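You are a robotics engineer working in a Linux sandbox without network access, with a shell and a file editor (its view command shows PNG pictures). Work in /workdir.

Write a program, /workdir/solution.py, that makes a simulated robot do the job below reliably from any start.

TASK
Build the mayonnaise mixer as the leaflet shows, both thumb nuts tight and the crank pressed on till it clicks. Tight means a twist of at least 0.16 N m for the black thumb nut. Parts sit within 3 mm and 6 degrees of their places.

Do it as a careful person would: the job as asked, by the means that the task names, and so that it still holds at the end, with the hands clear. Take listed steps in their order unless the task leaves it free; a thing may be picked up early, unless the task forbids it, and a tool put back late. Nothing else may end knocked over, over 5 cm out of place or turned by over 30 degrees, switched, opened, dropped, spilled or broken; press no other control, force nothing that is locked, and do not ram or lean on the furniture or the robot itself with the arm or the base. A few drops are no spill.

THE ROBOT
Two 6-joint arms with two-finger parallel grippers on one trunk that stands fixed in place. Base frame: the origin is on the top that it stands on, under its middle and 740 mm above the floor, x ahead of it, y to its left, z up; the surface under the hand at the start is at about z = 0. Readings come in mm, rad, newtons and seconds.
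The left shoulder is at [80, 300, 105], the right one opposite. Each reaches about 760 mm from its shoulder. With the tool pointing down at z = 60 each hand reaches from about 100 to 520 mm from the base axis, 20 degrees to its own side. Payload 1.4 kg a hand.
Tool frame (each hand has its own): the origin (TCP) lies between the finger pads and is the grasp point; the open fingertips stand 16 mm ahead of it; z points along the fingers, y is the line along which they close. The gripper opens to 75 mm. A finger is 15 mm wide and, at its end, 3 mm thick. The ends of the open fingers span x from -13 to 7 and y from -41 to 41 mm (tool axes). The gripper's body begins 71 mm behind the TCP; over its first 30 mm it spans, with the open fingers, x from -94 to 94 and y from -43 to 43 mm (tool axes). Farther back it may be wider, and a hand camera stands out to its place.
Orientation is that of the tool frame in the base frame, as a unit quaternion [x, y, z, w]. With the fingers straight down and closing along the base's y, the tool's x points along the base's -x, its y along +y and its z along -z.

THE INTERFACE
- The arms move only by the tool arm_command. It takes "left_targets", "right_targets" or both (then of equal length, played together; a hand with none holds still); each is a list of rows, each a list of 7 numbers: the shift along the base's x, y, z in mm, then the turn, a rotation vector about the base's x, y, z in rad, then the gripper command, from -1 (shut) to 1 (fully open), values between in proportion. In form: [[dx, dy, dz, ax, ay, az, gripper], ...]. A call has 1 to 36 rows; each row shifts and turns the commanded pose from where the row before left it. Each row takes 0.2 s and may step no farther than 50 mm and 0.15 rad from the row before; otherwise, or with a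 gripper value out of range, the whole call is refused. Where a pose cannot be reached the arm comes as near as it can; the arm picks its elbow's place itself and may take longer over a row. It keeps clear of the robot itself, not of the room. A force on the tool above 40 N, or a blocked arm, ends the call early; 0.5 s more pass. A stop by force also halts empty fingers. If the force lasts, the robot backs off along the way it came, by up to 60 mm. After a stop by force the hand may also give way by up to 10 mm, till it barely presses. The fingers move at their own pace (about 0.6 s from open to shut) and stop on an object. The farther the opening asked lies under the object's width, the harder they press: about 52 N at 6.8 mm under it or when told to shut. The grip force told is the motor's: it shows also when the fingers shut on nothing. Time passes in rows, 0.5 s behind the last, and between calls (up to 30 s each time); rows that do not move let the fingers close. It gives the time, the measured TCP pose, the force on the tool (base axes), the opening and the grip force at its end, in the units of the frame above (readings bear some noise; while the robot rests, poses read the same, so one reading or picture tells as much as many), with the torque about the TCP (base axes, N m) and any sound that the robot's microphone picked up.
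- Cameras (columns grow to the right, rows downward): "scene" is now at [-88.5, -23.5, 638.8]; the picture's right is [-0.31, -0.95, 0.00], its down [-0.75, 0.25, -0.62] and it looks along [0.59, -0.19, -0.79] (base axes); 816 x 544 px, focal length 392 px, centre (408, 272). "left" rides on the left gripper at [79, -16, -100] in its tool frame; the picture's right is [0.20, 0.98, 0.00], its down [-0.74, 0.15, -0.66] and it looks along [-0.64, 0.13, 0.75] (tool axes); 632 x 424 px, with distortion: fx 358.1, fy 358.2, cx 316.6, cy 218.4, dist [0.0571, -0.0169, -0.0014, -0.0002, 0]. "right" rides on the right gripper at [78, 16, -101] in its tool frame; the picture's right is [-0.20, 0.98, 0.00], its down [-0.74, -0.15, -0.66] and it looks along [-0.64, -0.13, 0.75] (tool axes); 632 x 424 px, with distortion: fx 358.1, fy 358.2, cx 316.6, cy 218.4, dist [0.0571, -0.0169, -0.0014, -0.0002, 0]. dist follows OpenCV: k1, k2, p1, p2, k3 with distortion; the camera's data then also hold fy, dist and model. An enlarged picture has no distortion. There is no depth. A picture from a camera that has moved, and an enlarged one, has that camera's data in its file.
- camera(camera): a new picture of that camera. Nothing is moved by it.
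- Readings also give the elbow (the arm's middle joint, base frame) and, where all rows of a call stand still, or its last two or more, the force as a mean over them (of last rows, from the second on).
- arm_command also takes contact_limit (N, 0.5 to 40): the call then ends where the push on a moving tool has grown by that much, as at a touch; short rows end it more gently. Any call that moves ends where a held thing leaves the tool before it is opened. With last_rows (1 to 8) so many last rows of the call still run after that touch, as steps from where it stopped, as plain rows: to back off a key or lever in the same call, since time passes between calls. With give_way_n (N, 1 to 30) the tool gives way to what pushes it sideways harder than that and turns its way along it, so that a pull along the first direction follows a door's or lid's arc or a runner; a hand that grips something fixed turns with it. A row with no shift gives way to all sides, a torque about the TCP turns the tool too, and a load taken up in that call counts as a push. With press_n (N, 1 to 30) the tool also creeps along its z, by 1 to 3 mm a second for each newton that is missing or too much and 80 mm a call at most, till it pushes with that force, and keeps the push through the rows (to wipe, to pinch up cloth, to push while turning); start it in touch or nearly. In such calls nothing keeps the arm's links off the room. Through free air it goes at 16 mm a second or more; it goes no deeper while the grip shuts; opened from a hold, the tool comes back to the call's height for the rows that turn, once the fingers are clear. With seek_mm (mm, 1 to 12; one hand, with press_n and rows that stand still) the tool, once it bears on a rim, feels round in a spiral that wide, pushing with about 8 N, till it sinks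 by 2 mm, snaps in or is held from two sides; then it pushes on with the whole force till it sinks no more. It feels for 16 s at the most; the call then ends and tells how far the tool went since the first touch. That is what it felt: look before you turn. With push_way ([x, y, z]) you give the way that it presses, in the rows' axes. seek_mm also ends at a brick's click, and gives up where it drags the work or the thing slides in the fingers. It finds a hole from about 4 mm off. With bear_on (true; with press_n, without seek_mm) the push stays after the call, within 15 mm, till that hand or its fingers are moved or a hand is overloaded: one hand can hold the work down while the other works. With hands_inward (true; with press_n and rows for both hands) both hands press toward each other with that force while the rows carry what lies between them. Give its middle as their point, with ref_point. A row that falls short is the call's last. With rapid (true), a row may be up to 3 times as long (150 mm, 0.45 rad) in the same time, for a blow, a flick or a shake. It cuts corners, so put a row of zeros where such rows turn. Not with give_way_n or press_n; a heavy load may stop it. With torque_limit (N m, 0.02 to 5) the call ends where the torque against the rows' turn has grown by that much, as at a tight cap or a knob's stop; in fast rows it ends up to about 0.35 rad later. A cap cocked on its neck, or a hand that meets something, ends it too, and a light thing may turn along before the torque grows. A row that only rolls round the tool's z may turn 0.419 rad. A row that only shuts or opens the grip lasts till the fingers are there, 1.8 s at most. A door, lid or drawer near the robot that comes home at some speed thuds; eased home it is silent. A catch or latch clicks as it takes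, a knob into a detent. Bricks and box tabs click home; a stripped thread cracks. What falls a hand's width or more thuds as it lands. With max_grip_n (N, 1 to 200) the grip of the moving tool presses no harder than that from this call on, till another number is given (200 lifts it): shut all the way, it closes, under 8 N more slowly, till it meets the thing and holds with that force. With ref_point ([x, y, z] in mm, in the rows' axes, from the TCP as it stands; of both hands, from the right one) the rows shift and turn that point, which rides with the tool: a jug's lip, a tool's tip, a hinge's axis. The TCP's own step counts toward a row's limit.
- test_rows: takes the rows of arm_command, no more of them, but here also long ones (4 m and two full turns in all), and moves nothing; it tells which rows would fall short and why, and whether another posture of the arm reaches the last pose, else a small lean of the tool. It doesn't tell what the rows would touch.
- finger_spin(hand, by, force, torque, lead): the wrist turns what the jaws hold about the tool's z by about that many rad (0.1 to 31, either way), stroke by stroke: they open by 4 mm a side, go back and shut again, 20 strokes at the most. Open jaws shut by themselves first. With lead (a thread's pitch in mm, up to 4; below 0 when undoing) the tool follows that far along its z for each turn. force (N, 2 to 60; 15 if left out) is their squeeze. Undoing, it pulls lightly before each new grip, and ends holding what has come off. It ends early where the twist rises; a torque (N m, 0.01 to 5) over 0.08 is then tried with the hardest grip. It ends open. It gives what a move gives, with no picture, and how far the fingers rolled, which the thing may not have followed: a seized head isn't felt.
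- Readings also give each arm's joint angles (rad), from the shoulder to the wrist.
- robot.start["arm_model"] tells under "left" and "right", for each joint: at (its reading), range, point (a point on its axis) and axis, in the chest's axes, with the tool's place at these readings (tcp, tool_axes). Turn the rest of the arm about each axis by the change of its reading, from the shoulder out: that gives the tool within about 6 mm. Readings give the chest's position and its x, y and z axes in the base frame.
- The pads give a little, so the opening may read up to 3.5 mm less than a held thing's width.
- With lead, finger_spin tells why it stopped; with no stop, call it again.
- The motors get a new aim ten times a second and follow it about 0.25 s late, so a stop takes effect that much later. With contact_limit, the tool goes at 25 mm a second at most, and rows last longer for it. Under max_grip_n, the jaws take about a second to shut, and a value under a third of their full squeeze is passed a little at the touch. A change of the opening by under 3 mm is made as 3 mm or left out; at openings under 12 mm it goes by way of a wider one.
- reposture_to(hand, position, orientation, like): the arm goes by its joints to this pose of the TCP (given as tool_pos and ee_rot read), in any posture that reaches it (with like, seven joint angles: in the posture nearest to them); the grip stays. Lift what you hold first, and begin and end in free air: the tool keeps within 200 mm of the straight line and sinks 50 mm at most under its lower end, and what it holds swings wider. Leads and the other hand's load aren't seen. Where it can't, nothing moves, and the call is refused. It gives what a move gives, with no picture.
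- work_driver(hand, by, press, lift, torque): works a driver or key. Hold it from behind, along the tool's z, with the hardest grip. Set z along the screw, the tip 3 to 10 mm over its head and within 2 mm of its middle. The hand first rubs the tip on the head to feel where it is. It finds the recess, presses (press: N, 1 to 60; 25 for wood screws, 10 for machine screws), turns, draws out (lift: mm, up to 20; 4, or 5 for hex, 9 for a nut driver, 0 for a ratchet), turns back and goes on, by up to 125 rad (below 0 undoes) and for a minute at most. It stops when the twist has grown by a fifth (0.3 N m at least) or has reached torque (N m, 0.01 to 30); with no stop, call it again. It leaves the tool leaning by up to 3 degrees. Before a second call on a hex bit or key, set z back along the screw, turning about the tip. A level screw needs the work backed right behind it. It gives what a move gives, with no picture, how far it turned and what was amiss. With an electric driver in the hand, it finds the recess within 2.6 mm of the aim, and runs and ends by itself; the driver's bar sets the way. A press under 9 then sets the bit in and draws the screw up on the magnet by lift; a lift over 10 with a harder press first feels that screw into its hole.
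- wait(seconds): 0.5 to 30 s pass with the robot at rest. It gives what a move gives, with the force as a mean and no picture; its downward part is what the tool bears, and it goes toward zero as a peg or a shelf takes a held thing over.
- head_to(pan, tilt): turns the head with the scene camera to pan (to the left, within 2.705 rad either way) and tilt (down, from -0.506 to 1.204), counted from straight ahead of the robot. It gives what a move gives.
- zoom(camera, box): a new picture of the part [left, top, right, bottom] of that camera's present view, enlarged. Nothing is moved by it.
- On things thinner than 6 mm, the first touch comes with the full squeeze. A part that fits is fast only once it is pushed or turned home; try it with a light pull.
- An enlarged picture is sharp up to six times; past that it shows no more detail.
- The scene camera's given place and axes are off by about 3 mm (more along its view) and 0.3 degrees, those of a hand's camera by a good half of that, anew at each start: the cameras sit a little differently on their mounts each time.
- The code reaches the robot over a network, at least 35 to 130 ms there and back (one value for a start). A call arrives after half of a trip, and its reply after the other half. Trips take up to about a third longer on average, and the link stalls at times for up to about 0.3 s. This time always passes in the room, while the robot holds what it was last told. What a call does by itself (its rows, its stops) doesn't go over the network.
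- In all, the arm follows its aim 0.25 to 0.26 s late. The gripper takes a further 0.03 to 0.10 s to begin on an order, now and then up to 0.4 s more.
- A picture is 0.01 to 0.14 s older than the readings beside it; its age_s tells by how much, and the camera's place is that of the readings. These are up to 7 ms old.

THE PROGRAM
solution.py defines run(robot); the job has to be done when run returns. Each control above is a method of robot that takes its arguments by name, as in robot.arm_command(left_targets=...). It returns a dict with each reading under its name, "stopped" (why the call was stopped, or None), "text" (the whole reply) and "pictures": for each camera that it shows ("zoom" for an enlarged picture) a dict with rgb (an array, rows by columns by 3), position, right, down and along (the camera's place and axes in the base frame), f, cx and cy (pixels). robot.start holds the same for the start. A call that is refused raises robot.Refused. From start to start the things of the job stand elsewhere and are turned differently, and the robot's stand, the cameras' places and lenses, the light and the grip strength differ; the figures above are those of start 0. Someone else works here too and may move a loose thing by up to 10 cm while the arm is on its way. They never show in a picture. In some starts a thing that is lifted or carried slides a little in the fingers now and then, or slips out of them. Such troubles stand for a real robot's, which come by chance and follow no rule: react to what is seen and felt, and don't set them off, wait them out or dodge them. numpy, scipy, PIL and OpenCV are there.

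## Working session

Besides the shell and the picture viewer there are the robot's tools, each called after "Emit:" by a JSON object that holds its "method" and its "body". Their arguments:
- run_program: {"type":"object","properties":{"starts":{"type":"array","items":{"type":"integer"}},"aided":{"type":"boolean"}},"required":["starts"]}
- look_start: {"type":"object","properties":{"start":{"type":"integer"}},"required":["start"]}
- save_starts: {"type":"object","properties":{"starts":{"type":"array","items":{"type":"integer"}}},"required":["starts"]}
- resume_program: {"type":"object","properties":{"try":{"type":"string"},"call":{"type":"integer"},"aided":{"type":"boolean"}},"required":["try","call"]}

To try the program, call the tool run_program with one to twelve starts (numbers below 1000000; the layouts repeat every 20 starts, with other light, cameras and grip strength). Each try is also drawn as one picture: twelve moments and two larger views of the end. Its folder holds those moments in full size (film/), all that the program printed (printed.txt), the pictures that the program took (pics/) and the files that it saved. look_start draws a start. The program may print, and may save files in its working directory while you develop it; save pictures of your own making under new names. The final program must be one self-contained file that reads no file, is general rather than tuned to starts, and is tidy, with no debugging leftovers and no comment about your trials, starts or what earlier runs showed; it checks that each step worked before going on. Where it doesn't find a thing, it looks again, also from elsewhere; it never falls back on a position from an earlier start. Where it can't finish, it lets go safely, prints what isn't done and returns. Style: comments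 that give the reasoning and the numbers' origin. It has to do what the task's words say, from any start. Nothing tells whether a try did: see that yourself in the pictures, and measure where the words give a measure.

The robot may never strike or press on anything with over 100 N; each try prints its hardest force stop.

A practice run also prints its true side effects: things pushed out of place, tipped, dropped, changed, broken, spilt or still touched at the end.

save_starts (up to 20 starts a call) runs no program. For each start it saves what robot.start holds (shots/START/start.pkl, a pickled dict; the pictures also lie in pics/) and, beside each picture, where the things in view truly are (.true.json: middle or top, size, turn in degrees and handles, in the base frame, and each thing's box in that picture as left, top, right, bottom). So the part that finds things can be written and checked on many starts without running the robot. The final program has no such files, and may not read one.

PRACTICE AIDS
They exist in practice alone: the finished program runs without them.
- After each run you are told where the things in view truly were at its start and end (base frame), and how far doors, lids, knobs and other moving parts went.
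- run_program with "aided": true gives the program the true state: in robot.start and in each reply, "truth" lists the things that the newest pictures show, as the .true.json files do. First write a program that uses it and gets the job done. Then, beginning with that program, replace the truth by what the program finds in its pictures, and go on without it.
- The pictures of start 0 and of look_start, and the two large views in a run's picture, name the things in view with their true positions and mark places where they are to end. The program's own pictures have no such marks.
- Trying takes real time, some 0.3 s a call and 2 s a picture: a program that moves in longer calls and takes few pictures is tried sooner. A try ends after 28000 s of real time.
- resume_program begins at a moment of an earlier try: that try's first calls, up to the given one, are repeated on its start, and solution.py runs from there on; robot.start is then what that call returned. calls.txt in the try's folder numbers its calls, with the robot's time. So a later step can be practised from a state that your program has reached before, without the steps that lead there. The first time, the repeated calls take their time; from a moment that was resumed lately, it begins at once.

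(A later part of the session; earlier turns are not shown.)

```bash
cd /workdir/dev; cat p5_arm.py
```

```text
from p4_parts import *  #DEV
from devlog import trace, record, checkpoint  #DEV


# ------------------------------------------------------------------ driving an arm

# A moving joint trails its aim by about this much (rad); it is added to the aim beforehand.
FRICTION = np.array([0.008, 0.019, 0.015, 0.024, 0.019, 0.016])
MOST_LAG = 0.07                                 # more than this isn't friction or sag, but something in the way
# N mm for each rad that a joint is held off its aim.
STIFFNESS = np.array([80, 80, 80, 10, 10, 10]) * 1000.0
FINEST = 0.002                                  # rad; a joint can't be set more finely
FULL_OPENING = 75.0
PLAY = loose(1.5, 0.5)                          # what the gears' play and the links' bending leave unsure


class Upset(Exception):
    """A step didn't go as planned; the message says how."""


class Arm:
    """One arm. Postures are those that it truly has: the readings plus an offset, which its
    camera measures whenever it sees known things."""

    def __init__(self, robot, side):
        self.robot, self.side, self.base = robot, side, SHOULDERS[side]
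        self.offset = np.zeros(6)
        self.lags = np.array([-FRICTION, FRICTION])     # aim less reading, going down and going up
        # The lasting part of the readings' error, as six joint offsets and a shift of the base; how unsure it is.
        self.error, self.unsure = np.zeros(9), np.diag(np.r_[deg([1, 1, 1, 4, 4, 4]), 20, 20, 20] ** 2)
        self.tool = Body(side + " hand")
        self.bulk = Body(side + " arm", parent=self.tool, grow=1.0)
        self.held, self.grip, self.asked, self.clicked = None, 0, FULL_OPENING, False
        read = pose(robot.start[side + "_tool_pos"], Rotation.from_quat(robot.start[side + "_ee_rot"]).as_matrix())
        self.camera = Body(side + " camera", T=inv(read) @ camera_pose(robot.start["pictures"][side]), parent=self.tool)
        self.nominal = self.camera.local  #DEV
        self.take(robot.start)
        self.aim = self.read.copy()
        self.weigh_in(self.tool.T, loose(6, 90))        # the fingertips are some millimetres off, their axes far more

    def forward(self, q):
        return links(q, self.base)[3]

    def inverse(self, T):
        return inverse(T, self.base)

    @property
    def q(self):
        return self.read + self.offset

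    def room(self, q):
        return room_in_joints(q - self.offset)

    def posture(self, T):
        """The posture for that tool pose. Where a joint would be at its end, the TCP still gets
        there, and the hand is turned by up to 7 degrees instead."""
        q = self.inverse(T)
        low, high = LOWEST + 0.03 + self.offset, HIGHEST - 0.03 + self.offset
        stuck, weights = np.zeros(6, bool), np.array([1, 1, 1, 10, 10, 10])
        for _ in range(4):
            stuck |= (q < low) | (q > high)
            if stuck.any() and np.isfinite(q).all():
                q = q.clip(low, high)
                q[~stuck] += np.linalg.lstsq(weights[:, None] * jacobian(q)[:, ~stuck], weights * step_to(self.forward(q), T), rcond=None)[0]
        if not np.isfinite(q).all() or norm(step_to(self.forward(q), T) * weights) > 1.3:
            raise Upset(f"the {self.side} arm can't get there")
        return q

    def take(self, reply):
        self.reply = reply
        self.read = np.delete(reply[self.side + "_joint angles"], 2)    # the third of the seven isn't a joint
        if self.side == "left":                 # it is the right arm's mirror image
            self.read = self.read * [-1, 1, 1, 1, -1, -1] + [0, 0, 0, 0, np.pi, 0]
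        self.opening, self.twist = reply[self.side + "_opening"], reply[self.side + "_torque"][2]
        self.clicked |= bool(re.search("heard.*(snap|click)", reply["text"]))
        self.place_tool()

    def place_tool(self):
        self.tool.T = self.forward(self.q)
        balls = self.balls(self.q[None], self.opening)
        self.bulk.shape = Shape().beads(np.c_[apply(inv(self.tool.T), balls[0][0]), balls[1]])

    def balls(self, qs, opening):
        """The centres of the arm's balls for each posture, and their radii; the hand's come first."""
        frames = links(qs, self.base)
        sets = [(frames[3], hand_balls(opening, self.camera.local)), *zip(frames, BALLS_ON_LINKS[:3])]
        return (np.concatenate([b[:, :3] @ T[:, :3, :3].swapaxes(1, 2) + T[:, None, :3, 3] for T, b in sets], 1),
                np.concatenate([b[:, 3] for _, b in sets]))

    def slopes(self):
        return np.c_[jacobian(self.q), np.eye(6, 3)]

    def doubt(self):
        """How unsure the tool's pose is without a picture."""
        return self.slopes() @ self.unsure @ self.slopes().T + PLAY

    def weigh_in(self, T, doubt):
        """A Kalman filter's step: the tool was seen at T."""
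        H = self.slopes()
        gain = self.unsure @ H.T @ np.linalg.inv(H @ self.unsure @ H.T + doubt)
        self.error = self.error + gain @ step_to(self.forward(self.read + self.error[:6]), T)
        self.unsure = self.unsure - gain @ H @ self.unsure
        self.base = SHOULDERS[self.side] + self.error[6:]

    def learn_offset(self):
        """Take the tool's pose, as a picture has just shown it, for true."""
        self.weigh_in(self.tool.T, PLAY)
        self.offset = self.inverse(self.tool.T) - self.read
        self.place_tool()

    def send(self, aims, opening=None, **options):
        """Aim the joints at these angles, one set a row."""
        self.asked = self.asked if opening is None else min(opening, FULL_OPENING)
        # Rows that ask for more than a joint has would shift the robot's count of its aim.
        aims = [self.aim, *np.clip(aims, LOWEST + 0.01, HIGHEST - 0.01)]
        rows = []
        for a, b in zip(aims, aims[1:]):
            for n in itertools.count(1):
                poses = self.forward(np.linspace(a, b, n + 1))
                steps = np.array([step_to(A, B) for A, B in zip(poses, poses[1:])])
                if (norm(steps.reshape(-1, 2, 3), axis=2) < [49, 0.148]).all():     # a row may be 50 mm and 0.15 rad
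                    break
            rows += [[*step, 2 * self.asked / FULL_OPENING - 1] for step in steps]
        for i in range(0, len(rows), 36):
            self.take(self.robot.arm_command(**{self.side + "_targets": np.array(rows[i:i + 36]).tolist()}, **options))
            trace(self, rows[i:i + 36], aims[-1], options)  #DEV
            if self.reply["stopped"]:
                self.aim = self.read.copy()
                if "torque_limit" in options:   # such a stop is asked for
                    return
                raise Upset(f"the {self.side} arm was stopped: {self.reply['stopped']}")
            if "out of reach" in self.reply["text"]:
                self.aim_here()
                raise Upset(f"the {self.side} arm fell short")
        self.aim = aims[-1]

    def aim_here(self):
        """Rows are steps from the robot's own aim. Where that has strayed from ours, the one order
        that names a pose outright brings the two together again."""
        here, reply = self.read, self.reply
        self.take(self.robot.reposture_to(hand=self.side, position=reply[self.side + "_tool_pos"],
                                          orientation=reply[self.side + "_ee_rot"], like=reply[self.side + "_joint angles"]))
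        print('      aim_here', (self.read - here).round(3), self.reply['stopped'])  #DEV
        self.aim = self.read.copy() if self.reply["stopped"] else here

    def follow(self, path, learn=0.5, force=None, rest=2, **options):
        """Go through these postures, one a row, pushing with force (N) if given, and rest for some rows.
        Friction and sag change with posture and load, so the share learn of each joint's miss at the
        end is allowed for from now on; it has to be naught when the hand touches anything."""
        at, aim, aims, way = self.read, self.aim, [], np.zeros(6)
        push = 0 if force is None else jacobian(self.q)[:3].T @ force / STIFFNESS
        for want in np.asarray(path) - self.offset:
            moves = abs(want - at) > FINEST     # else the joint keeps its aim
            way = np.where(moves, np.sign(want - at), way)
            aim = np.where(moves, want + np.where(way > 0, self.lags[1], self.lags[0]), aim)
            at = np.where(moves, want, at)
            aims.append(aim + push)
        self.send(aims + aims[-1:] * rest, **options)
        way[self.aim != aims[-1]] = 0           # a joint at its end tells nothing
        self.lags += learn * np.array([way < 0, way > 0]) * (at - self.read).clip(-0.03, 0.03)
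        self.lags = self.lags.clip(-MOST_LAG, MOST_LAG)

    def line(self, goal, pace=6.0):
        """The postures on the straight way to that tool pose, pace mm (or 0.6 times as many degrees) apart."""
        step = step_to(self.tool.T, goal)
        n = int(max(norm(step[:3]), 100 * norm(step[3:])) / pace) + 1
        return [self.posture(moved(self.tool.T, step * (i + 1) / n)) for i in range(n)]

    def lift(self, height):
        """Raise the hand straight up. A new load makes it sag, so it is aimed higher by what is missing."""
        goal = aim = up(height) @ self.tool.T
        for _ in range(3):
            self.follow(self.line(aim, 4), learn=0)
            missing = goal[2, 3] - self.tool.T[2, 3]
            if missing < 2.5:
                return
            aim = up(min(missing, 12)) @ aim
        if missing > 6:
            self.relax()
            raise Upset("what the hand holds doesn't come free")

    def relax(self, **options):
        """Aim where the arm is, so that it no longer pushes on anything."""
        self.send([self.read + self.lags.mean(0)], **options)

    def push(self, force):
        """Bear down with that force (N). Each joint is aimed past its place by just what it has to bear,
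        so that the hand doesn't tilt, as it would if only its aim were lowered."""
        aim = self.read + self.lags.mean(0) - force * jacobian(self.q)[2] / STIFFNESS
        self.send([*np.linspace(self.aim, aim, 5)[1:], aim, aim])

    def seek(self):
        """Feel round for the hole under the load, and sink into it. It ends aiming where it is."""
        still = [0, 0, 0, 0, 0, 0, 2 * self.asked / FULL_OPENING - 1]
        self.take(self.robot.arm_command(**{self.side + "_targets": [still] * 2}, press_n=8, seek_mm=4, push_way=[0, 0, -1]))
        print('      seek', self.reply["stopped"], [l for l in self.reply['text'].splitlines() if 'went since' in l or 'sound' in l])  #DEV
        self.aim_here()

    def wrist_step(self, point, shift, yaw=None):
        """The turn of the wrist's joints that shifts this point sideways and, if asked, turns it about
        the upright. They have far less stick-slip than the three big joints."""
        J = jacobian(self.q)[:, 3:]
        moves = J[:3] + np.cross(J[3:].T, point - self.tool.T[:3, 3]).T
        A = np.r_[moves[:2], [J[5] * (0 if yaw is None else 100)], 15 * np.eye(3)]
        return np.r_[0, 0, 0, np.linalg.lstsq(A, np.r_[shift[:2], 100 * (yaw or 0), 0, 0, 0], rcond=None)[0]]
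```

```bash
cd /workdir/dev; cat p9_job.py
```

```text
from p8_plan import *  #DEV


# ------------------------------------------------------------------ the job

PARK = np.array([-2.4, 0.35, 1.15, 1.45, np.pi / 2, 0])     # the right arm, out of the scene camera's view
WATCH = np.array([0.11, 0.09, 1.12, 1.36, 2.57, 1.91])      # the left camera looks at the stand from its side
HEAD_TURNS = ((-0.45, 0.85), (-0.25, 0.75), (-0.65, 0.95))  # the first has the board in the picture's middle
TRIES = 8                                                   # for each part
PITCH = 1.0                                                 # mm that a nut sinks in a turn
NUT_OPENING = KINDS["nut"].holds[0][3] + 2 * SIDE_GAP
# The pads slip on a nut's ribs at 0.02 N m for each N of grip, which caps the twist at about 0.6 N m.
NUT_GRIP = 30
TIGHT = 0.28                                                # N m: the 0.16 asked for, and 0.12 for the reading's error
# What the scene camera searches: the board with a hand's width round it, and the leaflet.
WORK_PLACE = np.array([(x, y, 0) for x in (110, 580) for y in (-720, 140)]
                      + [(x, y, 150) for x in (230, 560) for y in (-500, 100)] + [(710, y, 270) for y in (-470, -40)], float)


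class Job(Bench):
    """The right hand builds. The left one only holds its camera, as the parts lie beyond its reach."""

    # ---- getting about

    def travel(self, goal, opening=None, arm=None):
        arm = arm or self.arm
        wide = arm.opening if opening is None else max(opening, arm.opening)
        way = route(self, arm, goal, wide)
        arm.follow(eased(way), opening=opening)

    def trim(self, body, goal, tolerance, point=np.zeros(3), yaw=False):
        """Take out what that point of the hand or its load is off to the side, with the wrist alone."""
        for _ in range(6):
            here = apply(body.T, point)
            miss, turned = apply(goal, point) - here, step_to(body.T, goal)[5] if yaw else None
            print('      trim', miss.round(1), np.degrees(step_to(body.T, goal)[3:]).round(1))  #DEV
            step = 0.8 * self.arm.wrist_step(here, miss, turned)
            if max(norm(miss[:2]), 100 * abs(turned or 0)) < tolerance or abs(step).max() < FINEST:
                break
            self.arm.follow([self.arm.q + step], learn=0.3)

    def bring(self, body, goal, tolerance=2.0, point=np.zeros(3), yaw=False):
        """Bring the hand or its load to that pose, through free air."""
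        arm = self.arm
        in_hand = inv(arm.tool.T) @ body.T
        goal = arm.forward(arm.posture(goal @ inv(in_hand))) @ in_hand
        for _ in range(4):
            miss = step_to(body.T, goal)
            print('      bring', miss[:3].round(1), np.degrees(miss[3:]).round(1))  #DEV
            if norm(miss[:2]) < 2.5 and abs(miss[2]) < max(tolerance, 1.5) and norm(miss[3:]) < deg(1.5):
                break
            arm.follow(arm.line(goal @ inv(in_hand)))
            if norm(step_to(body.T, goal)[:3]) > 11 + 0.1 * norm(miss[:3]):
                raise Upset("something is in the hand's way")
        self.trim(body, goal, tolerance, point, yaw)

    # ---- getting ready

    def fit_camera_to_fingers(self):
        """The camera sits a little differently each time; the open fingers in its picture tell how."""
        arm = self.arm
        fingers = [Body("finger", finger_outline(side), pose(Y * side * arm.opening / 2), arm.tool) for side in (1, -1)]
        before = arm.camera.local  #DEV
        fit([Picture(self.robot.start["pictures"]["right"], arm.camera)], fingers, {arm.camera: loose(1.7, 0.17)}, [], 12)
        print('camera', step_to(before, arm.camera.local).round(3))  #DEV

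    def get_ready(self):
        arm, watcher = self.arm, self.watcher
        self.fit_camera_to_fingers()
        arm.follow(eased([arm.q, PARK]))
        for pan, tilt in HEAD_TURNS:
            self.robot.head_to(pan=pan, tilt=tilt)
            self.head.T = camera_pose(self.robot.camera(camera="scene")["pictures"]["scene"])
            picture = self.enlarged("scene", WORK_PLACE, 0.5)
            self.find_fixtures(picture)
            if self.fixtures:
                break
        else:
            raise Upset("the stand isn't to be seen")
        self.find_parts(picture, 110)
        record("survey", [picture], self.things(), self.blockers())  #DEV
        pictures = [picture]
        # Till its camera has placed it, a hand may be 25 mm off, so the first look is from high up.
        overview = pose(self.stand.T[:3, 3] + [-40, -215, 225], rot(Z * -0.7) @ rot(-Y * 0.35) @ rot(Z * 1.6) @ DOWN)
        for hand, posture, opening in ((watcher, WATCH, 3), (arm, arm.posture(overview), FULL_OPENING)):
            self.travel(posture, opening, hand)
            pictures.append(self.picture(hand.side))
            sure = self.place_camera(hand, pictures[-1])
            print(hand.side, sure, np.degrees(hand.inverse(hand.tool.T) - hand.read).round(1))  #DEV
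        # Seen from three sides, things are placed better than from one.
        free = {part: doubt_at_rest(part) for part in self.parts if part.known}
        free.update({self.head: loose(1, 0.1), watcher.tool: loose(4, 0.5), arm.tool: loose(4, 0.5), self.leaflet: loose(3, 1),
                     self.stand: loose(1, 0.01, z=0.01, yaw=0.5), self.board: loose(1, 0.01, z=0.01, yaw=0.5)})
        fit(pictures, self.things(), free, self.blockers(), 8)
        record("three views", pictures, self.things(), self.blockers())  #DEV
        for hand in (watcher, arm):
            hand.learn_offset()
        print('offset', np.degrees(arm.offset).round(1))  #DEV

    # ---- finding things again

    def take_stock(self, wanted):
        """With the arm out of the way, see where everything is now. If the wanted part doesn't
        show, the other cameras look for it."""
        self.travel(PARK)
        picture = self.enlarged("scene", WORK_PLACE, 0.5)
        self.check_fixtures(picture)
        self.check_parts(picture)
        self.find_parts(picture, 110)
        record("stock", [picture], self.things(), self.blockers())  #DEV
        if not wanted.known and norm((middle_of(wanted) - wanted.place[:3, 3])[:2]) < 60:
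            # It was lost over its seat, and may have dropped into it.
            wanted.T, wanted.known = wanted.place @ up(wanted.kind.catch), True
            wanted.known = self.sight(wanted, loose(2, 3, z=6), middle_of(wanted)) and self.seen[wanted] > SURE
        spots = apply(self.board.T, list(itertools.product((-130, 0, 130), (-320, -160, 0, 160, 300), [BOARD_TOP])))
        # First where the scene camera can't see, and near where the part last was.
        covered = hidden(spots, self.head.T[:3, 3], self.blockers())
        for spot in spots[np.argsort(norm(spots - middle_of(wanted), axis=1) - 200 * covered)]:
            if wanted.known:
                return
            posture = view_of(self, spot)
            if posture is not None:
                self.travel(posture, FULL_OPENING)
                self.look()
                picture = self.picture("right")
                self.find_parts(picture, 200)
                record("search", [picture], self.things(), self.blockers())  #DEV

    def back_off(self):
        """Draw the fingers back, or else lift them."""
        arm = self.arm
        for goal in (arm.tool.T @ up(-AWAY), up(AWAY) @ arm.tool.T, arm.tool.T @ up(-AWAY / 2)):
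            if arm.room(arm.inverse(goal)) > 0:
                return arm.follow(arm.line(goal, 5), learn=0)

    def free_hand(self):
        """After an upset: put down what the fingers still hold, if there is a place for it, and get clear."""
        arm, part = self.arm, self.arm.held
        arm.aim_here()
        arm.lags = np.array([-FRICTION, FRICTION])
        if not part:
            arm.relax(opening=arm.opening + 9)
            self.back_off()
        elif arm.opening < max(arm.grip - 3, 1.5):      # it has slipped out
            self.let_go(part, None)
            part.known = False
        elif part.caught or part.guided:
            self.let_go(part, part.bearer)
        else:
            if part.threaded or gaps(self, arm, arm.q[None], arm.opening)[2] < 10:
                arm.lift(lift_for(self, part))
            self.sight(part, loose(4, 8))
            stop = place_aside(self, part)
            if stop is not None:
                self.set_down(part, stop)

    # ---- taking a part

    def sight(self, part, doubt, point=None, guess=None):
        """Measure the part's pose anew. Returns whether it showed."""
        subjects = {part: doubt}
        if point is not None and isinstance(part.bearer, Part):
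            subjects[part.bearer] = loose(0.4, 0.5, z=0.2, yaw=2 if part.bearer.kind.spins else 0.3)
        before = part.local
        T0 = part.T  #DEV
        self.look(subjects, point, guess)
        d = step_to(T0, part.T); print('      part', d[:3].round(1), np.degrees(d[3:]).round(1), 'at', middle_of(part).round(1))  #DEV
        if self.seen.get(part, 0) < 0.55:
            part.local = before
        return self.seen.get(part, 0) >= 0.55

    def see(self, part, doubt, point=None, guess=None):
        """The same, where the part has to be there."""
        if not self.sight(part, doubt, point, guess):
            part.known = part is self.arm.held
            raise Upset(f"the {part.name} isn't where it was")
        if point is not None and self.seen.get(self.stand, 1) < 0.45:
            raise Upset("the stand isn't where it was")

    def take(self, part, grasp, width):
        arm = self.arm
        print('   grasp', grasp[:3, 3].round(), (part.T @ grasp)[:3, 2].round(2), 'q', arm.inverse(part.T @ grasp).round(2))  #DEV
        self.travel(arm.posture(part.T @ grasp @ up(-BACK)), width + 2 * SIDE_GAP)
        for back, nearer in ((BACK, 22), (22, 0)):
            self.see(part, doubt_at_rest(part))
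            self.bring(arm.tool, part.T @ grasp @ up(-back), 3)
            self.bring(arm.tool, part.T @ grasp @ up(-nearer), 3 if nearer else 1.5)
        part.failed.append(arm.tool.T)
        arm.send([arm.aim], opening=0, max_grip_n=200)
        print('   opening', arm.opening, width, arm.reply['right_finger_force'])  #DEV
        if not -min(4.5, 0.8 * width) < arm.opening - width < 2.5:
            raise Upset(f"the fingers didn't close on the {part.name} as they should")
        height = lift_for(self, part)
        if not part.threaded:
            part.came_from = part.T
        part.attach(arm.tool)
        arm.held, arm.grip = part, arm.opening
        # The jaws have pushed it to their middle.
        part.local = pose(-Y * apply(part.local, grasp[:3, 3])[1]) @ part.local
        if not part.caught:
            arm.lift(height)
        self.see(part, loose(1.5, 3))

    # ---- putting it down

    def let_go(self, part, bearer):
        arm = self.arm
        arm.relax()
        part.attach(bearer)
        arm.held = None
        arm.send([arm.aim], opening=arm.opening + 9)
        self.back_off()

    def set_down(self, part, stop):
        """Put the part down on the board, or back where it was."""
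        arm, height = self.arm, lift_for(self, Body("", part.shape, stop))
        self.travel(arm.posture(up(height + 3) @ stop @ inv(part.local)))
        for gap in (height, 4):
            self.sight(part, loose(1.5, 2))
            self.bring(part, up(gap) @ stop, 1.5)
        arm.follow(arm.line(up(stop[2, 3] - part.T[2, 3] - 1.5) @ arm.tool.T, 2), learn=0)
        self.let_go(part, None)
        part.T = stop

    # ---- putting it in its place

    def over_seat(self, part, height):
        """The pose at that height over the seat that is nearest to the part's own, and the point of
        the part that is then level with the first thing that it has to go into or over."""
        seat = part.place @ up(height)
        yaw = rotvec(inv(seat) @ part.T)[2] if part.kind.spins else 0
        tilt = min(part.kind.play, key=lambda tilt: abs(rotvec(inv(seat) @ part.T)[0] - deg(tilt)))
        return (seat @ turn(Z * yaw) @ turn(X * deg(tilt)),
                Z * np.clip(part.kind.guides[0] - height, 0, part.shape.skin[:, 2].max()))

    def line_up(self, part, height):
        for _ in range(3):
            goal, point = self.over_seat(part, height)
            self.bring(part, goal, 1, point, not part.kind.spins)
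            self.see(part, loose(0.7, 1), apply(part.T, point))
            goal, point = self.over_seat(part, height)
            miss = step_to(part.T @ pose(point), goal @ pose(point))
            print('    lined up?', miss[:3].round(1), np.degrees(miss[3:]).round(1))  #DEV
            if norm(miss[:2]) < 1.5 and abs(miss[2]) < 2.5 and norm(miss[3:]) < deg(1.5):
                break
        self.trim(part, goal, 0.6, point, not part.kind.spins)

    def lower(self, part, height, stride):
        """Lower the part lightly to that height, or till something bears it."""
        arm, idle = self.arm, 0
        while part.height > height + 1 and idle < 2:
            before = part.height
            goal, point = self.over_seat(part, max(before - stride, height - 1))
            shift = apply(goal, point) - apply(part.T, point)
            arm.follow(arm.line(pose(shift) @ arm.tool.T, 2), learn=0, force=-2.0 * idle * Z)
            idle = 0 if before - part.height > 0.7 else idle + 1
            goal, point = self.over_seat(part, part.height)
            print('      lower', round(part.height, 1), (apply(goal, point) - apply(part.T, point))[:2].round(1), arm.reply['right_ft_force'])  #DEV

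    def wriggle(self, part):
        """Turn the part to and fro under a light push: that frees a tight bore, and lets teeth mesh."""
        arm = self.arm
        path = arm.inverse(np.array([part.T @ turn(Z * yaw) @ inv(part.local) for yaw in deg([-5, -10, -15, -10, -5, 0, 5, 10, 15, 10, 5, 0])]))
        path = path[(arm.room(path) > 0) & (np.min(gaps(self, arm, path, arm.opening, [part])[:2], 0) > 0)]
        if len(path):
            arm.follow(path, learn=0, force=-3 * Z)
            arm.relax()
        print('      wriggle', len(path), round(part.height, 1))  #DEV

    def seat(self, part):
        """Thread the part over each of its guides in turn: by eye, and if that fails twice, by feel."""
        guides = part.kind.guides
        for guide, goal in zip(guides, [guide + HOVER for guide in guides[1:]] + [part.kind.catch]):
            for attempt in range(4):
                if part.height > guide - 2:
                    self.line_up(part, guide + HOVER)
                    self.lower(part, max(guide - 4, goal), 3)
                if part.height > guide - 2 and attempt > 1:
                    self.arm.seek()
                    self.see(part, loose(1.5, 2), middle_of(part))
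                if part.height < guide - 2:
                    self.lower(part, goal or -1, 8)
                    if part.height > goal + 2 and part.kind.spins:
                        self.wriggle(part)
                        self.lower(part, goal or -1, 8)
                # The last bit it drops by itself, once the fingers no longer hold it askew. So does a long
                # part that has locked on its pins, which pushing or pulling off its middle only makes worse.
                if part.height < min(goal + 3.5, guide - 2) or (part.guided and not part.kind.teeth):
                    break
                self.arm.relax()
                print('      stuck', round(part.height, 1))  #DEV
                self.arm.lift(guide + HOVER - part.height)
                self.see(part, loose(1.5, 3), middle_of(part))
            else:
                raise Upset(f"the {part.name} doesn't go in")

    def carry(self, part):
        """Carry the part over its seat."""
        arm, grasp, height = self.arm, inv(part.local), part.kind.guides[0] + ABOVE
        goals, costs = part.goals()
        costs = costs + place_costs(self, part, goals, grasp, arm.grip + 1, height, care=0)
        if not np.isfinite(costs.min()):
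            raise Upset(f"the {part.name} can't be put in as it is held")
        self.travel(raised(arm, arm.posture(up(height) @ goals[costs.argmin()] @ grasp), 12))
        self.see(part, loose(1.5, 2), part.T[:3, 3])

    def see_let_go(self, part):
        """Measure a part that was let go; it may have dropped the last bit by itself."""
        self.see(part, loose(3, 3), middle_of(part), {part: self.over_seat(part, part.kind.catch)[0]})
        print('   seated', step_to(part.place, part.T).round(2), np.round(part.miss(), 2))  #DEV

    # ---- making it fast

    def press_home(self, crank):
        """Press the crank on, harder each time, till it clicks. Push fits take 30 N at most, and
        some 6 N of each push are lost to the joints' friction."""
        arm = self.arm
        for force in (12, 20, 26, 31, 36, 40):
            if arm.clicked or arm.reply["right_ft_force"][2] > 32:
                break
            arm.push(force)
            print('      push', force, round(crank.height, 1), arm.reply['right_ft_force'], arm.clicked)  #DEV
        arm.push(0)

    def circle_to(self, postures, end, **options):
        """Go along the stroke from wherever on it the hand is."""
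        start = norm(postures - self.arm.q, axis=1).argmin()
        self.arm.follow(postures[start + 1:end + 1] if end > start else postures[end:max(start, end + 1)][::-1], **options)

    def grip_nut(self):
        self.arm.send([self.arm.aim], opening=0, max_grip_n=NUT_GRIP)
        if abs(self.arm.opening + 2 * SIDE_GAP - NUT_OPENING) > 3.5:
            raise Upset("the fingers didn't close on the nut as they should")

    def tighten(self, postures):
        """Turn the nut on in short steps till it is tight, and return the twist that it took. The same
        steps with open fingers first tell how much of the torque that is read is the joints' friction."""
        arm, friction = self.arm, {}
        first = max(len(postures) // 2 - 4, 0)
        self.circle_to(postures, first, learn=0.3)
        for step in range(first + 2, min(first + 7, len(postures))):
            self.circle_to(postures, step, learn=0)
            friction[step] = arm.twist
        self.circle_to(postures, first, learn=0.3)
        self.grip_nut()
        for step in friction:
            self.circle_to(postures, step, learn=0)
            twist = arm.twist - friction[step]
            print('      twist', step, round(twist, 2), friction[step], arm.reply['right_ft_force'])  #DEV
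            if twist > TIGHT:
                break
        arm.relax(opening=NUT_OPENING)
        return twist

    def screw_down(self, nut):
        """Turn the nut, stroke by stroke, till it is tight."""
        arm = self.arm
        tools, door = longest_stroke(self, nut)
        sinks = PITCH * STROKE_STEP * (len(tools) - 1) / (2 * np.pi)       # in each stroke
        print('   stroke', len(tools), door)  #DEV
        self.travel(arm.posture(up(nut.height) @ tools[door] @ up(-AWAY)), NUT_OPENING)
        self.see(nut, loose(1, 1))
        for back in (AWAY, 0):
            self.bring(arm.tool, up(nut.height) @ tools[door] @ up(-back))
        twist = 0
        for stroke in range(int((nut.height + 4) / sinks)):
            postures = arm.inverse(up(max(nut.height - sinks, 0)) @ tools)
            self.circle_to(postures, 0, learn=0.3)
            self.grip_nut()
            # At first a light push helps the thread to take.
            self.circle_to(postures, len(tools) - 1, learn=0, force=-2.0 * (stroke < 3) * Z, torque_limit=0.2)
            resists = arm.reply["stopped"]
            print('      stroke', stroke, round(nut.height, 1), arm.twist, arm.reply['right_ft_force'], arm.reply['time_s'], resists)  #DEV
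            arm.relax(opening=NUT_OPENING)
            nut.T = up(-np.clip(nut.height, 0, sinks)) @ nut.T
            if resists:
                twist = self.tighten(postures)
            if twist > TIGHT:
                break
            if resists or stroke % 5 == 4:
                self.see(nut, loose(1, 1))
        self.circle_to(postures, door, learn=0.3)
        self.back_off()
        if twist <= TIGHT:
            raise Upset(f"the {nut.name} doesn't get tight")
        print(f"The {nut.name} took a twist of {twist:.2f} N m.")

    # ---- all steps

    def pick_up(self, part):
        """Get the part into the hand in a way in which it can be built in."""
        for _ in range(4):
            plan = plan_move(self, part, care=1) or plan_move(self, part, care=0.3) or plan_move(self, part, care=0)
            if not plan:
                raise Upset(f"the {part.name} can't be taken as it lies")
            grasp, width, stop = plan
            self.take(part, grasp, width)
            if stop is None:
                return
            self.set_down(part, stop)
            self.see(part, doubt_at_rest(part))
            part.failed.pop()
            checkpoint(self, part.name + ' again')  #DEV
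        raise Upset(f"the {part.name} can't be brought to lie as it should")

    def put_in(self, part):
        if not self.arm.held:
            self.pick_up(part)
        if part.caught:                         # from an earlier attempt: it only has to be turned the right way
            self.arm.follow(self.arm.line(part.place @ up(part.height) @ inv(part.local), 3), learn=0)
        else:
            self.carry(part)
            checkpoint(self, part.name + ' carried')  #DEV
            self.arm.clicked = False
            self.seat(part)
        if part.kind is KINDS["crank"]:
            self.press_home(part)
        self.let_go(part, part.bearer)
        self.see_let_go(part)

    def build_in(self, part):
        is_nut, is_crank = (part.kind is KINDS[kind] for kind in ("nut", "crank"))
        if not part.known:
            raise Upset(f"the {part.name} isn't to be found")
        if part.threaded and not self.arm.held:         # an earlier attempt has left it there
            self.see(part, loose(2, 2), middle_of(part))
        if not (part.caught if is_nut else part.in_place and (self.arm.clicked or not is_crank)):
            self.put_in(part)
        if is_nut and part.caught:
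            self.screw_down(part)
            self.see(part, loose(1.5, 1), middle_of(part))
        if is_crank and not self.arm.clicked:
            raise Upset("the crank hasn't clicked")
        if not part.in_place:
            off, askew = part.miss()
            raise Upset(f"the {part.name} is {off:.1f} mm and {np.degrees(askew):.0f} degrees off its place")

    def build(self):
        for part in self.parts:
            for attempt in range(0 if part.done else TRIES):
                checkpoint(self, part.name)  #DEV
                try:
                    if attempt:
                        self.free_hand()
                    if (attempt or not part.known) and not self.arm.held:
                        self.take_stock(part)
                    self.build_in(part)
                    part.done = True
                    break
                except (Upset, self.robot.Refused) as upset:
                    print(f"{part.name}: {upset}")
            if not part.done:
                return

    def withdraw(self):
        """Leave with empty hands, clear of the work."""
        arm = self.arm
        steps = [self.free_hand, lambda: arm.held and self.let_go(arm.held, None), lambda: self.travel(PARK)]
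        for step in steps[-1:] if self.parts[-1].done else steps:
            try:
                step()
            except (Upset, self.robot.Refused) as upset:
                print(f"On leaving: {upset}")


def run(robot):
    job = Job(robot)
    try:
        job.get_ready()
        job.build()
    except (Upset, robot.Refused) as upset:
        print(f"Stopping: {upset}")
    job.withdraw()
    left = [part.name for part in job.parts if not part.done]
    print(f"Not built in: {', '.join(left)}." if left else "The mixer is built.")
```

```bash
cd /workdir/dev; cat p8_plan.py
```

```text
from p7_bench import *  #DEV


# ------------------------------------------------------------------ keeping clear

DOWN = np.diag([-1.0, 1.0, -1.0])               # tool axes with the fingers down, closing along y
JOINT_ROOM = 0.05                               # rad kept to a joint's end, for its friction and sag
BACK = 45.0                                     # the hand comes in along its fingers from this far (mm)
AWAY = 28.0                                     # and leaves as far, which takes the fingertips off any part
LIFT = 18.0                                     # a part is lifted this far before it is carried off
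HOVER = 3.0                                     # mm over a hole or pin at which it is lined up
ABOVE = 2 * HOVER
FINGERS = 2 * len(FINGER_BALLS)
HEAD_COLUMN = Body("head's column", Shape().turned([(55, 0), (55, 700)]))
# test_rows shows the robot keeping its hand 60 mm from its arm's base axis; 10 more are for the readings' error.
ARM_BASE = Shape().turned([(70, -SHOULDERS["right"][2]), (70, 15)])


def gaps(bench, arm, qs, opening, skip=()):
    """For each posture, how far the fingers, the rest of the arm and what it holds are from all else."""
    centres, radii = arm.balls(qs, opening)
    first_held = len(radii)
    other = bench.watcher if arm is bench.arm else bench.arm
    if arm.held:
        skin, tools = apply(arm.held.local, arm.held.shape.skin), arm.forward(qs)
        centres = np.concatenate([centres, skin @ tools[:, :3, :3].swapaxes(1, 2) + tools[:, None, :3, 3]], 1)
        radii = np.r_[radii, np.zeros(len(skin))]
    least = np.full(centres.shape[:2], 100.0)
    for body in bench.things() + [other.bulk, HEAD_COLUMN]:
        if body is not arm.held and body not in skip:
            local = apply(inv(body.T), centres)
            low, high = body.shape.skin.min(0), body.shape.skin.max(0)
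            near = ((local > low - 30 - radii[:, None]) & (local < high + 30 + radii[:, None])).all(-1)
            least[near] = np.minimum(least[near], body.shape.distance(local[near]))
    hand = np.r_[:first_held - sum(map(len, BALLS_ON_LINKS[:3])), first_held:len(radii)]
    upper = first_held - sum(map(len, BALLS_ON_LINKS[:3])) + np.arange(len(BALLS_ON_LINKS[0]))
    least[:, hand] = np.min([least[:, hand], ARM_BASE.distance(centres[:, hand].reshape(-1, 3) - arm.base).reshape(len(qs), -1),
                             *(norm(centres[:, hand] - centres[:, k, None], axis=2) - radii[k] for k in upper)], 0)
    least -= radii
    return least[:, :FINGERS].min(1), least[:, FINGERS:first_held].min(1), least[:, first_held:].min(1, initial=100)


def between(a, b, step):
    return np.linspace(a, b, int(abs(b - a).max() / step) + 2)


def raised(arm, q, height):
    """A posture like q with the hand higher; it leans forward where the wrist can't keep it upright."""
    T = up(height) @ arm.forward(q)
    across = rot(Z * q[0]) @ Y
    qs = arm.inverse(np.array([moved(T, np.r_[0, 0, 0, -lean * across]) for lean in np.arange(12) * 0.1]))
    return qs[np.argmax(arm.room(qs) > 0.03)]


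def route(bench, arm, goal, opening):
    """A way to that posture that keeps 20 mm from everything, or as much as its ends allow."""
    start, rng = arm.q, np.random.default_rng(0)
    ends = np.array([start, goal])
    places, room = arm.forward(ends)[:, :3, 3], np.min(gaps(bench, arm, ends, opening), 0)

    def blocked(a, b):
        qs = between(a, b, 0.025)
        needed = (np.minimum(0.7 * room, room - 1) + 0.2 * cdist(arm.forward(qs)[:, :3, 3], places)).min(1)
        return (np.min(gaps(bench, arm, qs, opening), 0) < needed.clip(None, 20)).any()

    nodes = [start, goal] + [raised(arm, start + (goal - start) * share, height)
                             for share in (0, 0.5, 1) for height in (40, 90, 150, 220)]
    verdicts = {}
    for _ in range(5):
        nodes = [q for i, q in enumerate(nodes) if i < 2 or arm.room(q) > 0]
        # A joint's turn costs by how far it swings the hand; each corner costs a little, too.
        lengths = cdist(*[np.array(nodes) * [3, 3, 3, 1.5, 1.5, 1]] * 2) + 0.1
        while True:
            for (i, j), bad in verdicts.items():
                if bad:
                    lengths[i, j] = lengths[j, i] = 0
            before, way = dijkstra(lengths, indices=1, return_predecessors=True)[1], [0]
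            while way[-1] != 1 and way[-1] >= 0:
                way.append(before[way[-1]])
            if way[-1] < 0:
                break
            for leg in zip(way, way[1:]):
                if leg not in verdicts:
                    verdicts[leg] = blocked(nodes[leg[0]], nodes[leg[1]])
                if verdicts[leg]:
                    break
            else:
                return [nodes[i] for i in way]
        more = np.array([raised(arm, start + (goal - start) * rng.integers(3) / 2 + rng.normal(0, 0.25, 6), rng.uniform(0, 200))
                         for _ in range(30)])
        more = more[arm.room(more) > 0]
        nodes += list(more[np.min(gaps(bench, arm, more, opening), 0) > 20][:12])
    raise Upset(f"there is no free way for the {arm.side} arm")


def eased(way, step=0.09):
    """Rows along a route that start and end each leg gently, so that nothing swings out of the fingers."""
    rows = []
    for a, b in zip(way, way[1:]):
        n = int(1.5 * (abs(b - a) * [1, 1, 1, 0.7, 0.7, 0.7]).max() / step) + 2
        rows += [a + (b - a) * (1 - np.cos(np.pi * (i + 1) / n)) / 2 for i in range(n)]
    return np.array(rows)


# ------------------------------------------------------------------ choosing a grasp

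SIDE_GAP = 5.0                                  # mm between each open finger and the part
TIP_GAP = 1.5                                   # mm between the fingertips and what is under them


@functools.cache
def grasps(kind, spares=False):
    """Poses of the tool in the part's frame, the width held in each, and what speaks against it."""
    found = []
    for x, y, floor, width, headings, cost in (*kind.holds, *kind.spares * spares):
        for heading, lean, side in itertools.product(headings, deg(np.arange(-135, 136, 7.5)), deg(kind.sides)):
            if floor + TIP_GAP + width * abs(side) > kind.shape.skin[:, 2].max() - 3:
                continue                        # the higher finger would miss it
            R = rot(Z * heading) @ rot(X * side) @ rot(-Y * lean) @ DOWN
            corners = np.array(list(itertools.product((FINGER[0, 1], FINGER_EDGE), (-width / 2, width / 2), [TIP])))
            place = np.array([x, y, 0]) - R @ [0, 0, TIP - 5]
            place[2] = floor + TIP_GAP - (corners @ R[2]).min()
            # The more upright the fingers, the more of their pads is on the part.
            found.append((pose(place, R), width, cost + 1.5 * abs(lean - 0.1) + 3 * abs(side)))
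    for height, heading, side in itertools.product(kind.pinches, ROUND, (-1, 1)):
        R = rot(Z * heading) @ rot(X * side * np.pi / 2) @ DOWN
        found.append((pose(Z * height / 2, R) @ up(5 - TIP), height, 2.5))
    return tuple(map(np.array, zip(*found)))


def joint_room(care):
    """Without any care a joint may be right at its end, as the hand then leans a little instead."""
    return np.interp(care, (0, 1), (-0.01, JOINT_ROOM))


def strain(bench, ways, openings, skip=(), care=1.0):
    """The cost of each way of the tool (ways by steps by pose): nearness to things and to the joints'
    ends. It is infinite where the hand can't go. With care (0..1) it keeps some room in hand, which may
    be used up once the part is held, as it never sits in the fingers quite as planned."""
    arm = bench.arm
    qs = arm.inverse(ways)
    room = arm.room(qs).min(1)
    cost = np.where(room > joint_room(care), 4 * (0.18 - room).clip(0) + 0.15 * abs(qs[:, 0, 4:] - [np.pi / 2, 0]).sum(1), np.inf)
    for opening in np.unique(openings):
        chosen = np.isfinite(cost) & (openings == opening)
        if chosen.any():
            fingers, rest, _ = (gap.reshape(chosen.sum(), -1).min(1)
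                                for gap in gaps(bench, arm, qs[chosen].reshape(-1, 6), opening, skip))
            # The balls are fuller than the hand, so a little overlap is no touch yet.
            cost[chosen] += np.where((fingers > 1.1 * care - 0.5) & (rest > 3 * care - 2),
                                     0.06 * (12 - rest).clip(0) + 0.15 * (3 - fingers).clip(0), np.inf)
    return cost


def way_in(tools, height, back=BACK):
    """The poses that a hand goes through at a place: in and out along its fingers, and straight up."""
    return np.stack([tools, *(tools @ up(-share * back) for share in (0.3, 0.6, 1)),
                     up(height / 2) @ tools, up(height) @ tools], 1)


def place_costs(bench, part, goals, grasp, width, height, care):
    """The cost of bringing the part to each of the goals in that grasp."""
    held, bench.arm.held = bench.arm.held, None
    costs = strain(bench, way_in(goals @ grasp, height, AWAY), np.full(len(goals), width + 7), [part], care)
    bench.arm.held = held
    return costs


def lift_for(bench, part):
    """How far the part has to rise to be free: off its pin, out of its cup, or just off what it lies on."""
    if isinstance(part, Part) and part.threaded:
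        return part.kind.guides[0] + ABOVE - part.height
    return 50 if overlap(part, bench.rack) > -6 else LIFT


def choose_grasp(bench, part, care, goals, after, height, spares):
    """The best grasp that takes the part from where it is to one of the goals, coming from that
    height above it; after is what each goal costs later on. Gives (cost, grasp, width, goal) or None."""
    poses, widths, costs = grasps(part.kind, spares)
    arm = bench.arm
    picks = way_in(part.T @ poses, lift_for(bench, part))
    # Cheap tests first: the hand has to come from above, and the joints have to reach.
    chosen = np.flatnonzero(picks[:, 0, 2, 2] < -0.3)
    chosen = chosen[arm.room(arm.inverse(picks[chosen])).min(1) > joint_room(care)]
    ends = goals @ poses[chosen, None]
    chosen = chosen[(arm.room(arm.inverse(np.stack([ends, up(height) @ ends]))).min(0) > joint_room(care)).any(1)]
    if not len(chosen):
        return None
    costs = costs[chosen] + strain(bench, picks[chosen, :4], widths[chosen] + 2 * SIDE_GAP, care=care)
    for tool in part.failed:
        costs += 0.7 * (norm(rotvec(picks[chosen, 0, :3, :3] @ tool[:3, :3].T), axis=1) < 0.4)
    best = np.inf, None, None, None
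    for cost, i in sorted(zip(costs, chosen)):
        if cost + np.min(after) >= best[0] - 0.15:
            break
        cost += strain(bench, picks[i, None, [0, 4, 5]].swapaxes(0, 1), widths[i, None], [part], care)[0]
        if np.isfinite(cost):
            total = cost + after + place_costs(bench, part, goals, poses[i], widths[i], height, care)
            best = min(best, (total.min(), poses[i], widths[i], goals[total.argmin()]), key=lambda plan: plan[0])
    return best if np.isfinite(best[0]) else None


def free_spots(bench, part):
    """Places on the board with room for the part and the hand round it, the best first."""
    spots = apply(bench.board.T, [(x, y, BOARD_TOP + 5) for x in range(-160, 161, 20) for y in range(-340, 341, 20)])
    spots = spots[bench.over_board(spots, part.shape.radius + 10)]
    others = [body for body in bench.things() if body not in (part, bench.board, bench.room)]
    room = np.min([body.shape.distance(apply(inv(body.T), spots + Z * z)) - z / 2 for body in others for z in (0, 40, 80)], 0)
    room -= part.shape.radius
    # The wrist has the most freedom some 370 mm from the shoulder.
    merit = room.clip(None, 60) - 0.2 * abs(norm((spots - bench.arm.base)[:, :2], axis=1) - 370)
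    best = []
    for i in np.argsort(-merit):
        if room[i] > 5 and all(norm(spots[i] - other) > 90 for other in best):
            best.append(spots[i])
    return best[:3]


def place_aside(bench, part):
    """Where to put down a part that can't be built in as it is held: back where it lay, or else on a
    free spot, just as it hangs. If it has slid in the fingers, it may have to drop the last bit.
    Gives None if there is no such place."""
    back = [part.came_from @ turn(Z * yaw) for yaw in (ROUND if part.kind.spins else [0])]
    others = [resting(part.shape, rot(Z * yaw) @ part.T[:3, :3], spot, BOARD_TOP) for spot in free_spots(bench, part) for yaw in ROUND]
    for drop, stops in itertools.product((0, 3, 7), filter(None, (back, others))):
        stops = up(drop) @ np.array(stops)
        height = lift_for(bench, Body("", part.shape, stops[0]))
        costs = place_costs(bench, part, stops, inv(part.local), bench.arm.grip, height, care=0)
        if np.isfinite(costs.min()):
            return stops[costs.argmin()]


def plan_move(bench, part, care):
    """The next move of the part: (grasp, width, stop). Where no grasp serves both for taking it and
    for building it in, it is first put down at a stop on the board, turned another way; else stop is None.
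    Gives None if there is no such move."""
    start, last = part.T, (*part.goals(), part.kind.guides[0] + ABOVE, False)
    plan = choose_grasp(bench, part, care, *last)
    if plan:
        return *plan[1:3], None
    for spot in free_spots(bench, part):
        stops = np.array([resting(part.shape, rot(Z * yaw) @ rot(X * deg(tilt)), spot, BOARD_TOP)
                          for tilt in part.kind.down for yaw in ROUND[::2]])
        costs, then = np.full(len(stops), np.inf), last
        for _ in range(2):
            for i in np.flatnonzero(np.isinf(costs)):
                part.T = stops[i]
                costs[i] = (choose_grasp(bench, part, care, *then) or [np.inf])[0]
            part.T = start
            then = stops[np.isfinite(costs)], costs[np.isfinite(costs)], LIFT, True
            if not len(then[0]):
                break
            plan = choose_grasp(bench, part, care, *then)
            if plan:
                return plan[1:]


STROKE_STEP = deg(7.5)


def longest_stroke(bench, nut):
    """The tool's poses, with the nut right down, through the longest clockwise turn that the arm can
    make; and at which of them it comes and goes. The wrist can't keep the hand upright up there,
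    so the hand leans, and circles about the rod."""
    poses, widths, costs = grasps(nut.kind)
    turns = np.array([nut.place @ turn(Z * yaw) for yaw in deg(270) - STROKE_STEP * np.arange(49)])
    opening, best = np.full(len(turns), widths[0] + 2 * SIDE_GAP), (3, None, None)
    for grasp, cost in zip(poses[12:25], costs[12:25]):         # those of one heading that lean by up to 45 degrees
        tools = turns @ grasp
        high = up(max(nut.height, 0)) @ tools
        free = np.isfinite(strain(bench, np.stack([tools, high], 1), opening, [nut]))
        doors = strain(bench, np.stack([high, high @ up(-AWAY)], 1), opening, [nut])
        for first, last in np.flatnonzero(np.diff(np.r_[0, free, 0])).reshape(-1, 2):
            if np.isfinite(doors[first:last].min()) and last - first - 4 * cost > best[0]:
                best = last - first - 4 * cost, tools[first:last], doors[first:last].argmin()
    if best[1] is None:
        raise Upset(f"there is no room to turn the {nut.name}")
    return best[1:]


def view_of(bench, spot):
    """A posture in which the hand's camera looks down on that spot, past the fingers; or None."""
    arm = bench.arm
    eye, ray = arm.camera.local[:3, 3], arm.camera.local[:3, :3] @ unit(np.array([0, -0.15, 1]))
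    axes = [rot(Z * heading) @ rot(Y * lean) @ DOWN for heading in ROUND for lean in (0, 0.25, 0.5, 0.75)]
    tools = np.array([pose(spot - R @ (eye + distance * ray), R) for R in axes for distance in (280, 350)])
    qs = arm.inverse(tools)
    tools, qs = (array[arm.room(qs) > 2 * JOINT_ROOM] for array in (tools, qs))
    patch = spot + ring_of(50, 5)
    views = [(hidden(patch, apply(T, eye), bench.things()).mean() + T[2, :3] @ ray, i) for i, T in enumerate(tools)]
    for _, i in sorted(views):
        if np.min(gaps(bench, arm, qs[i, None], FULL_OPENING)) > 25:
            return qs[i]
```

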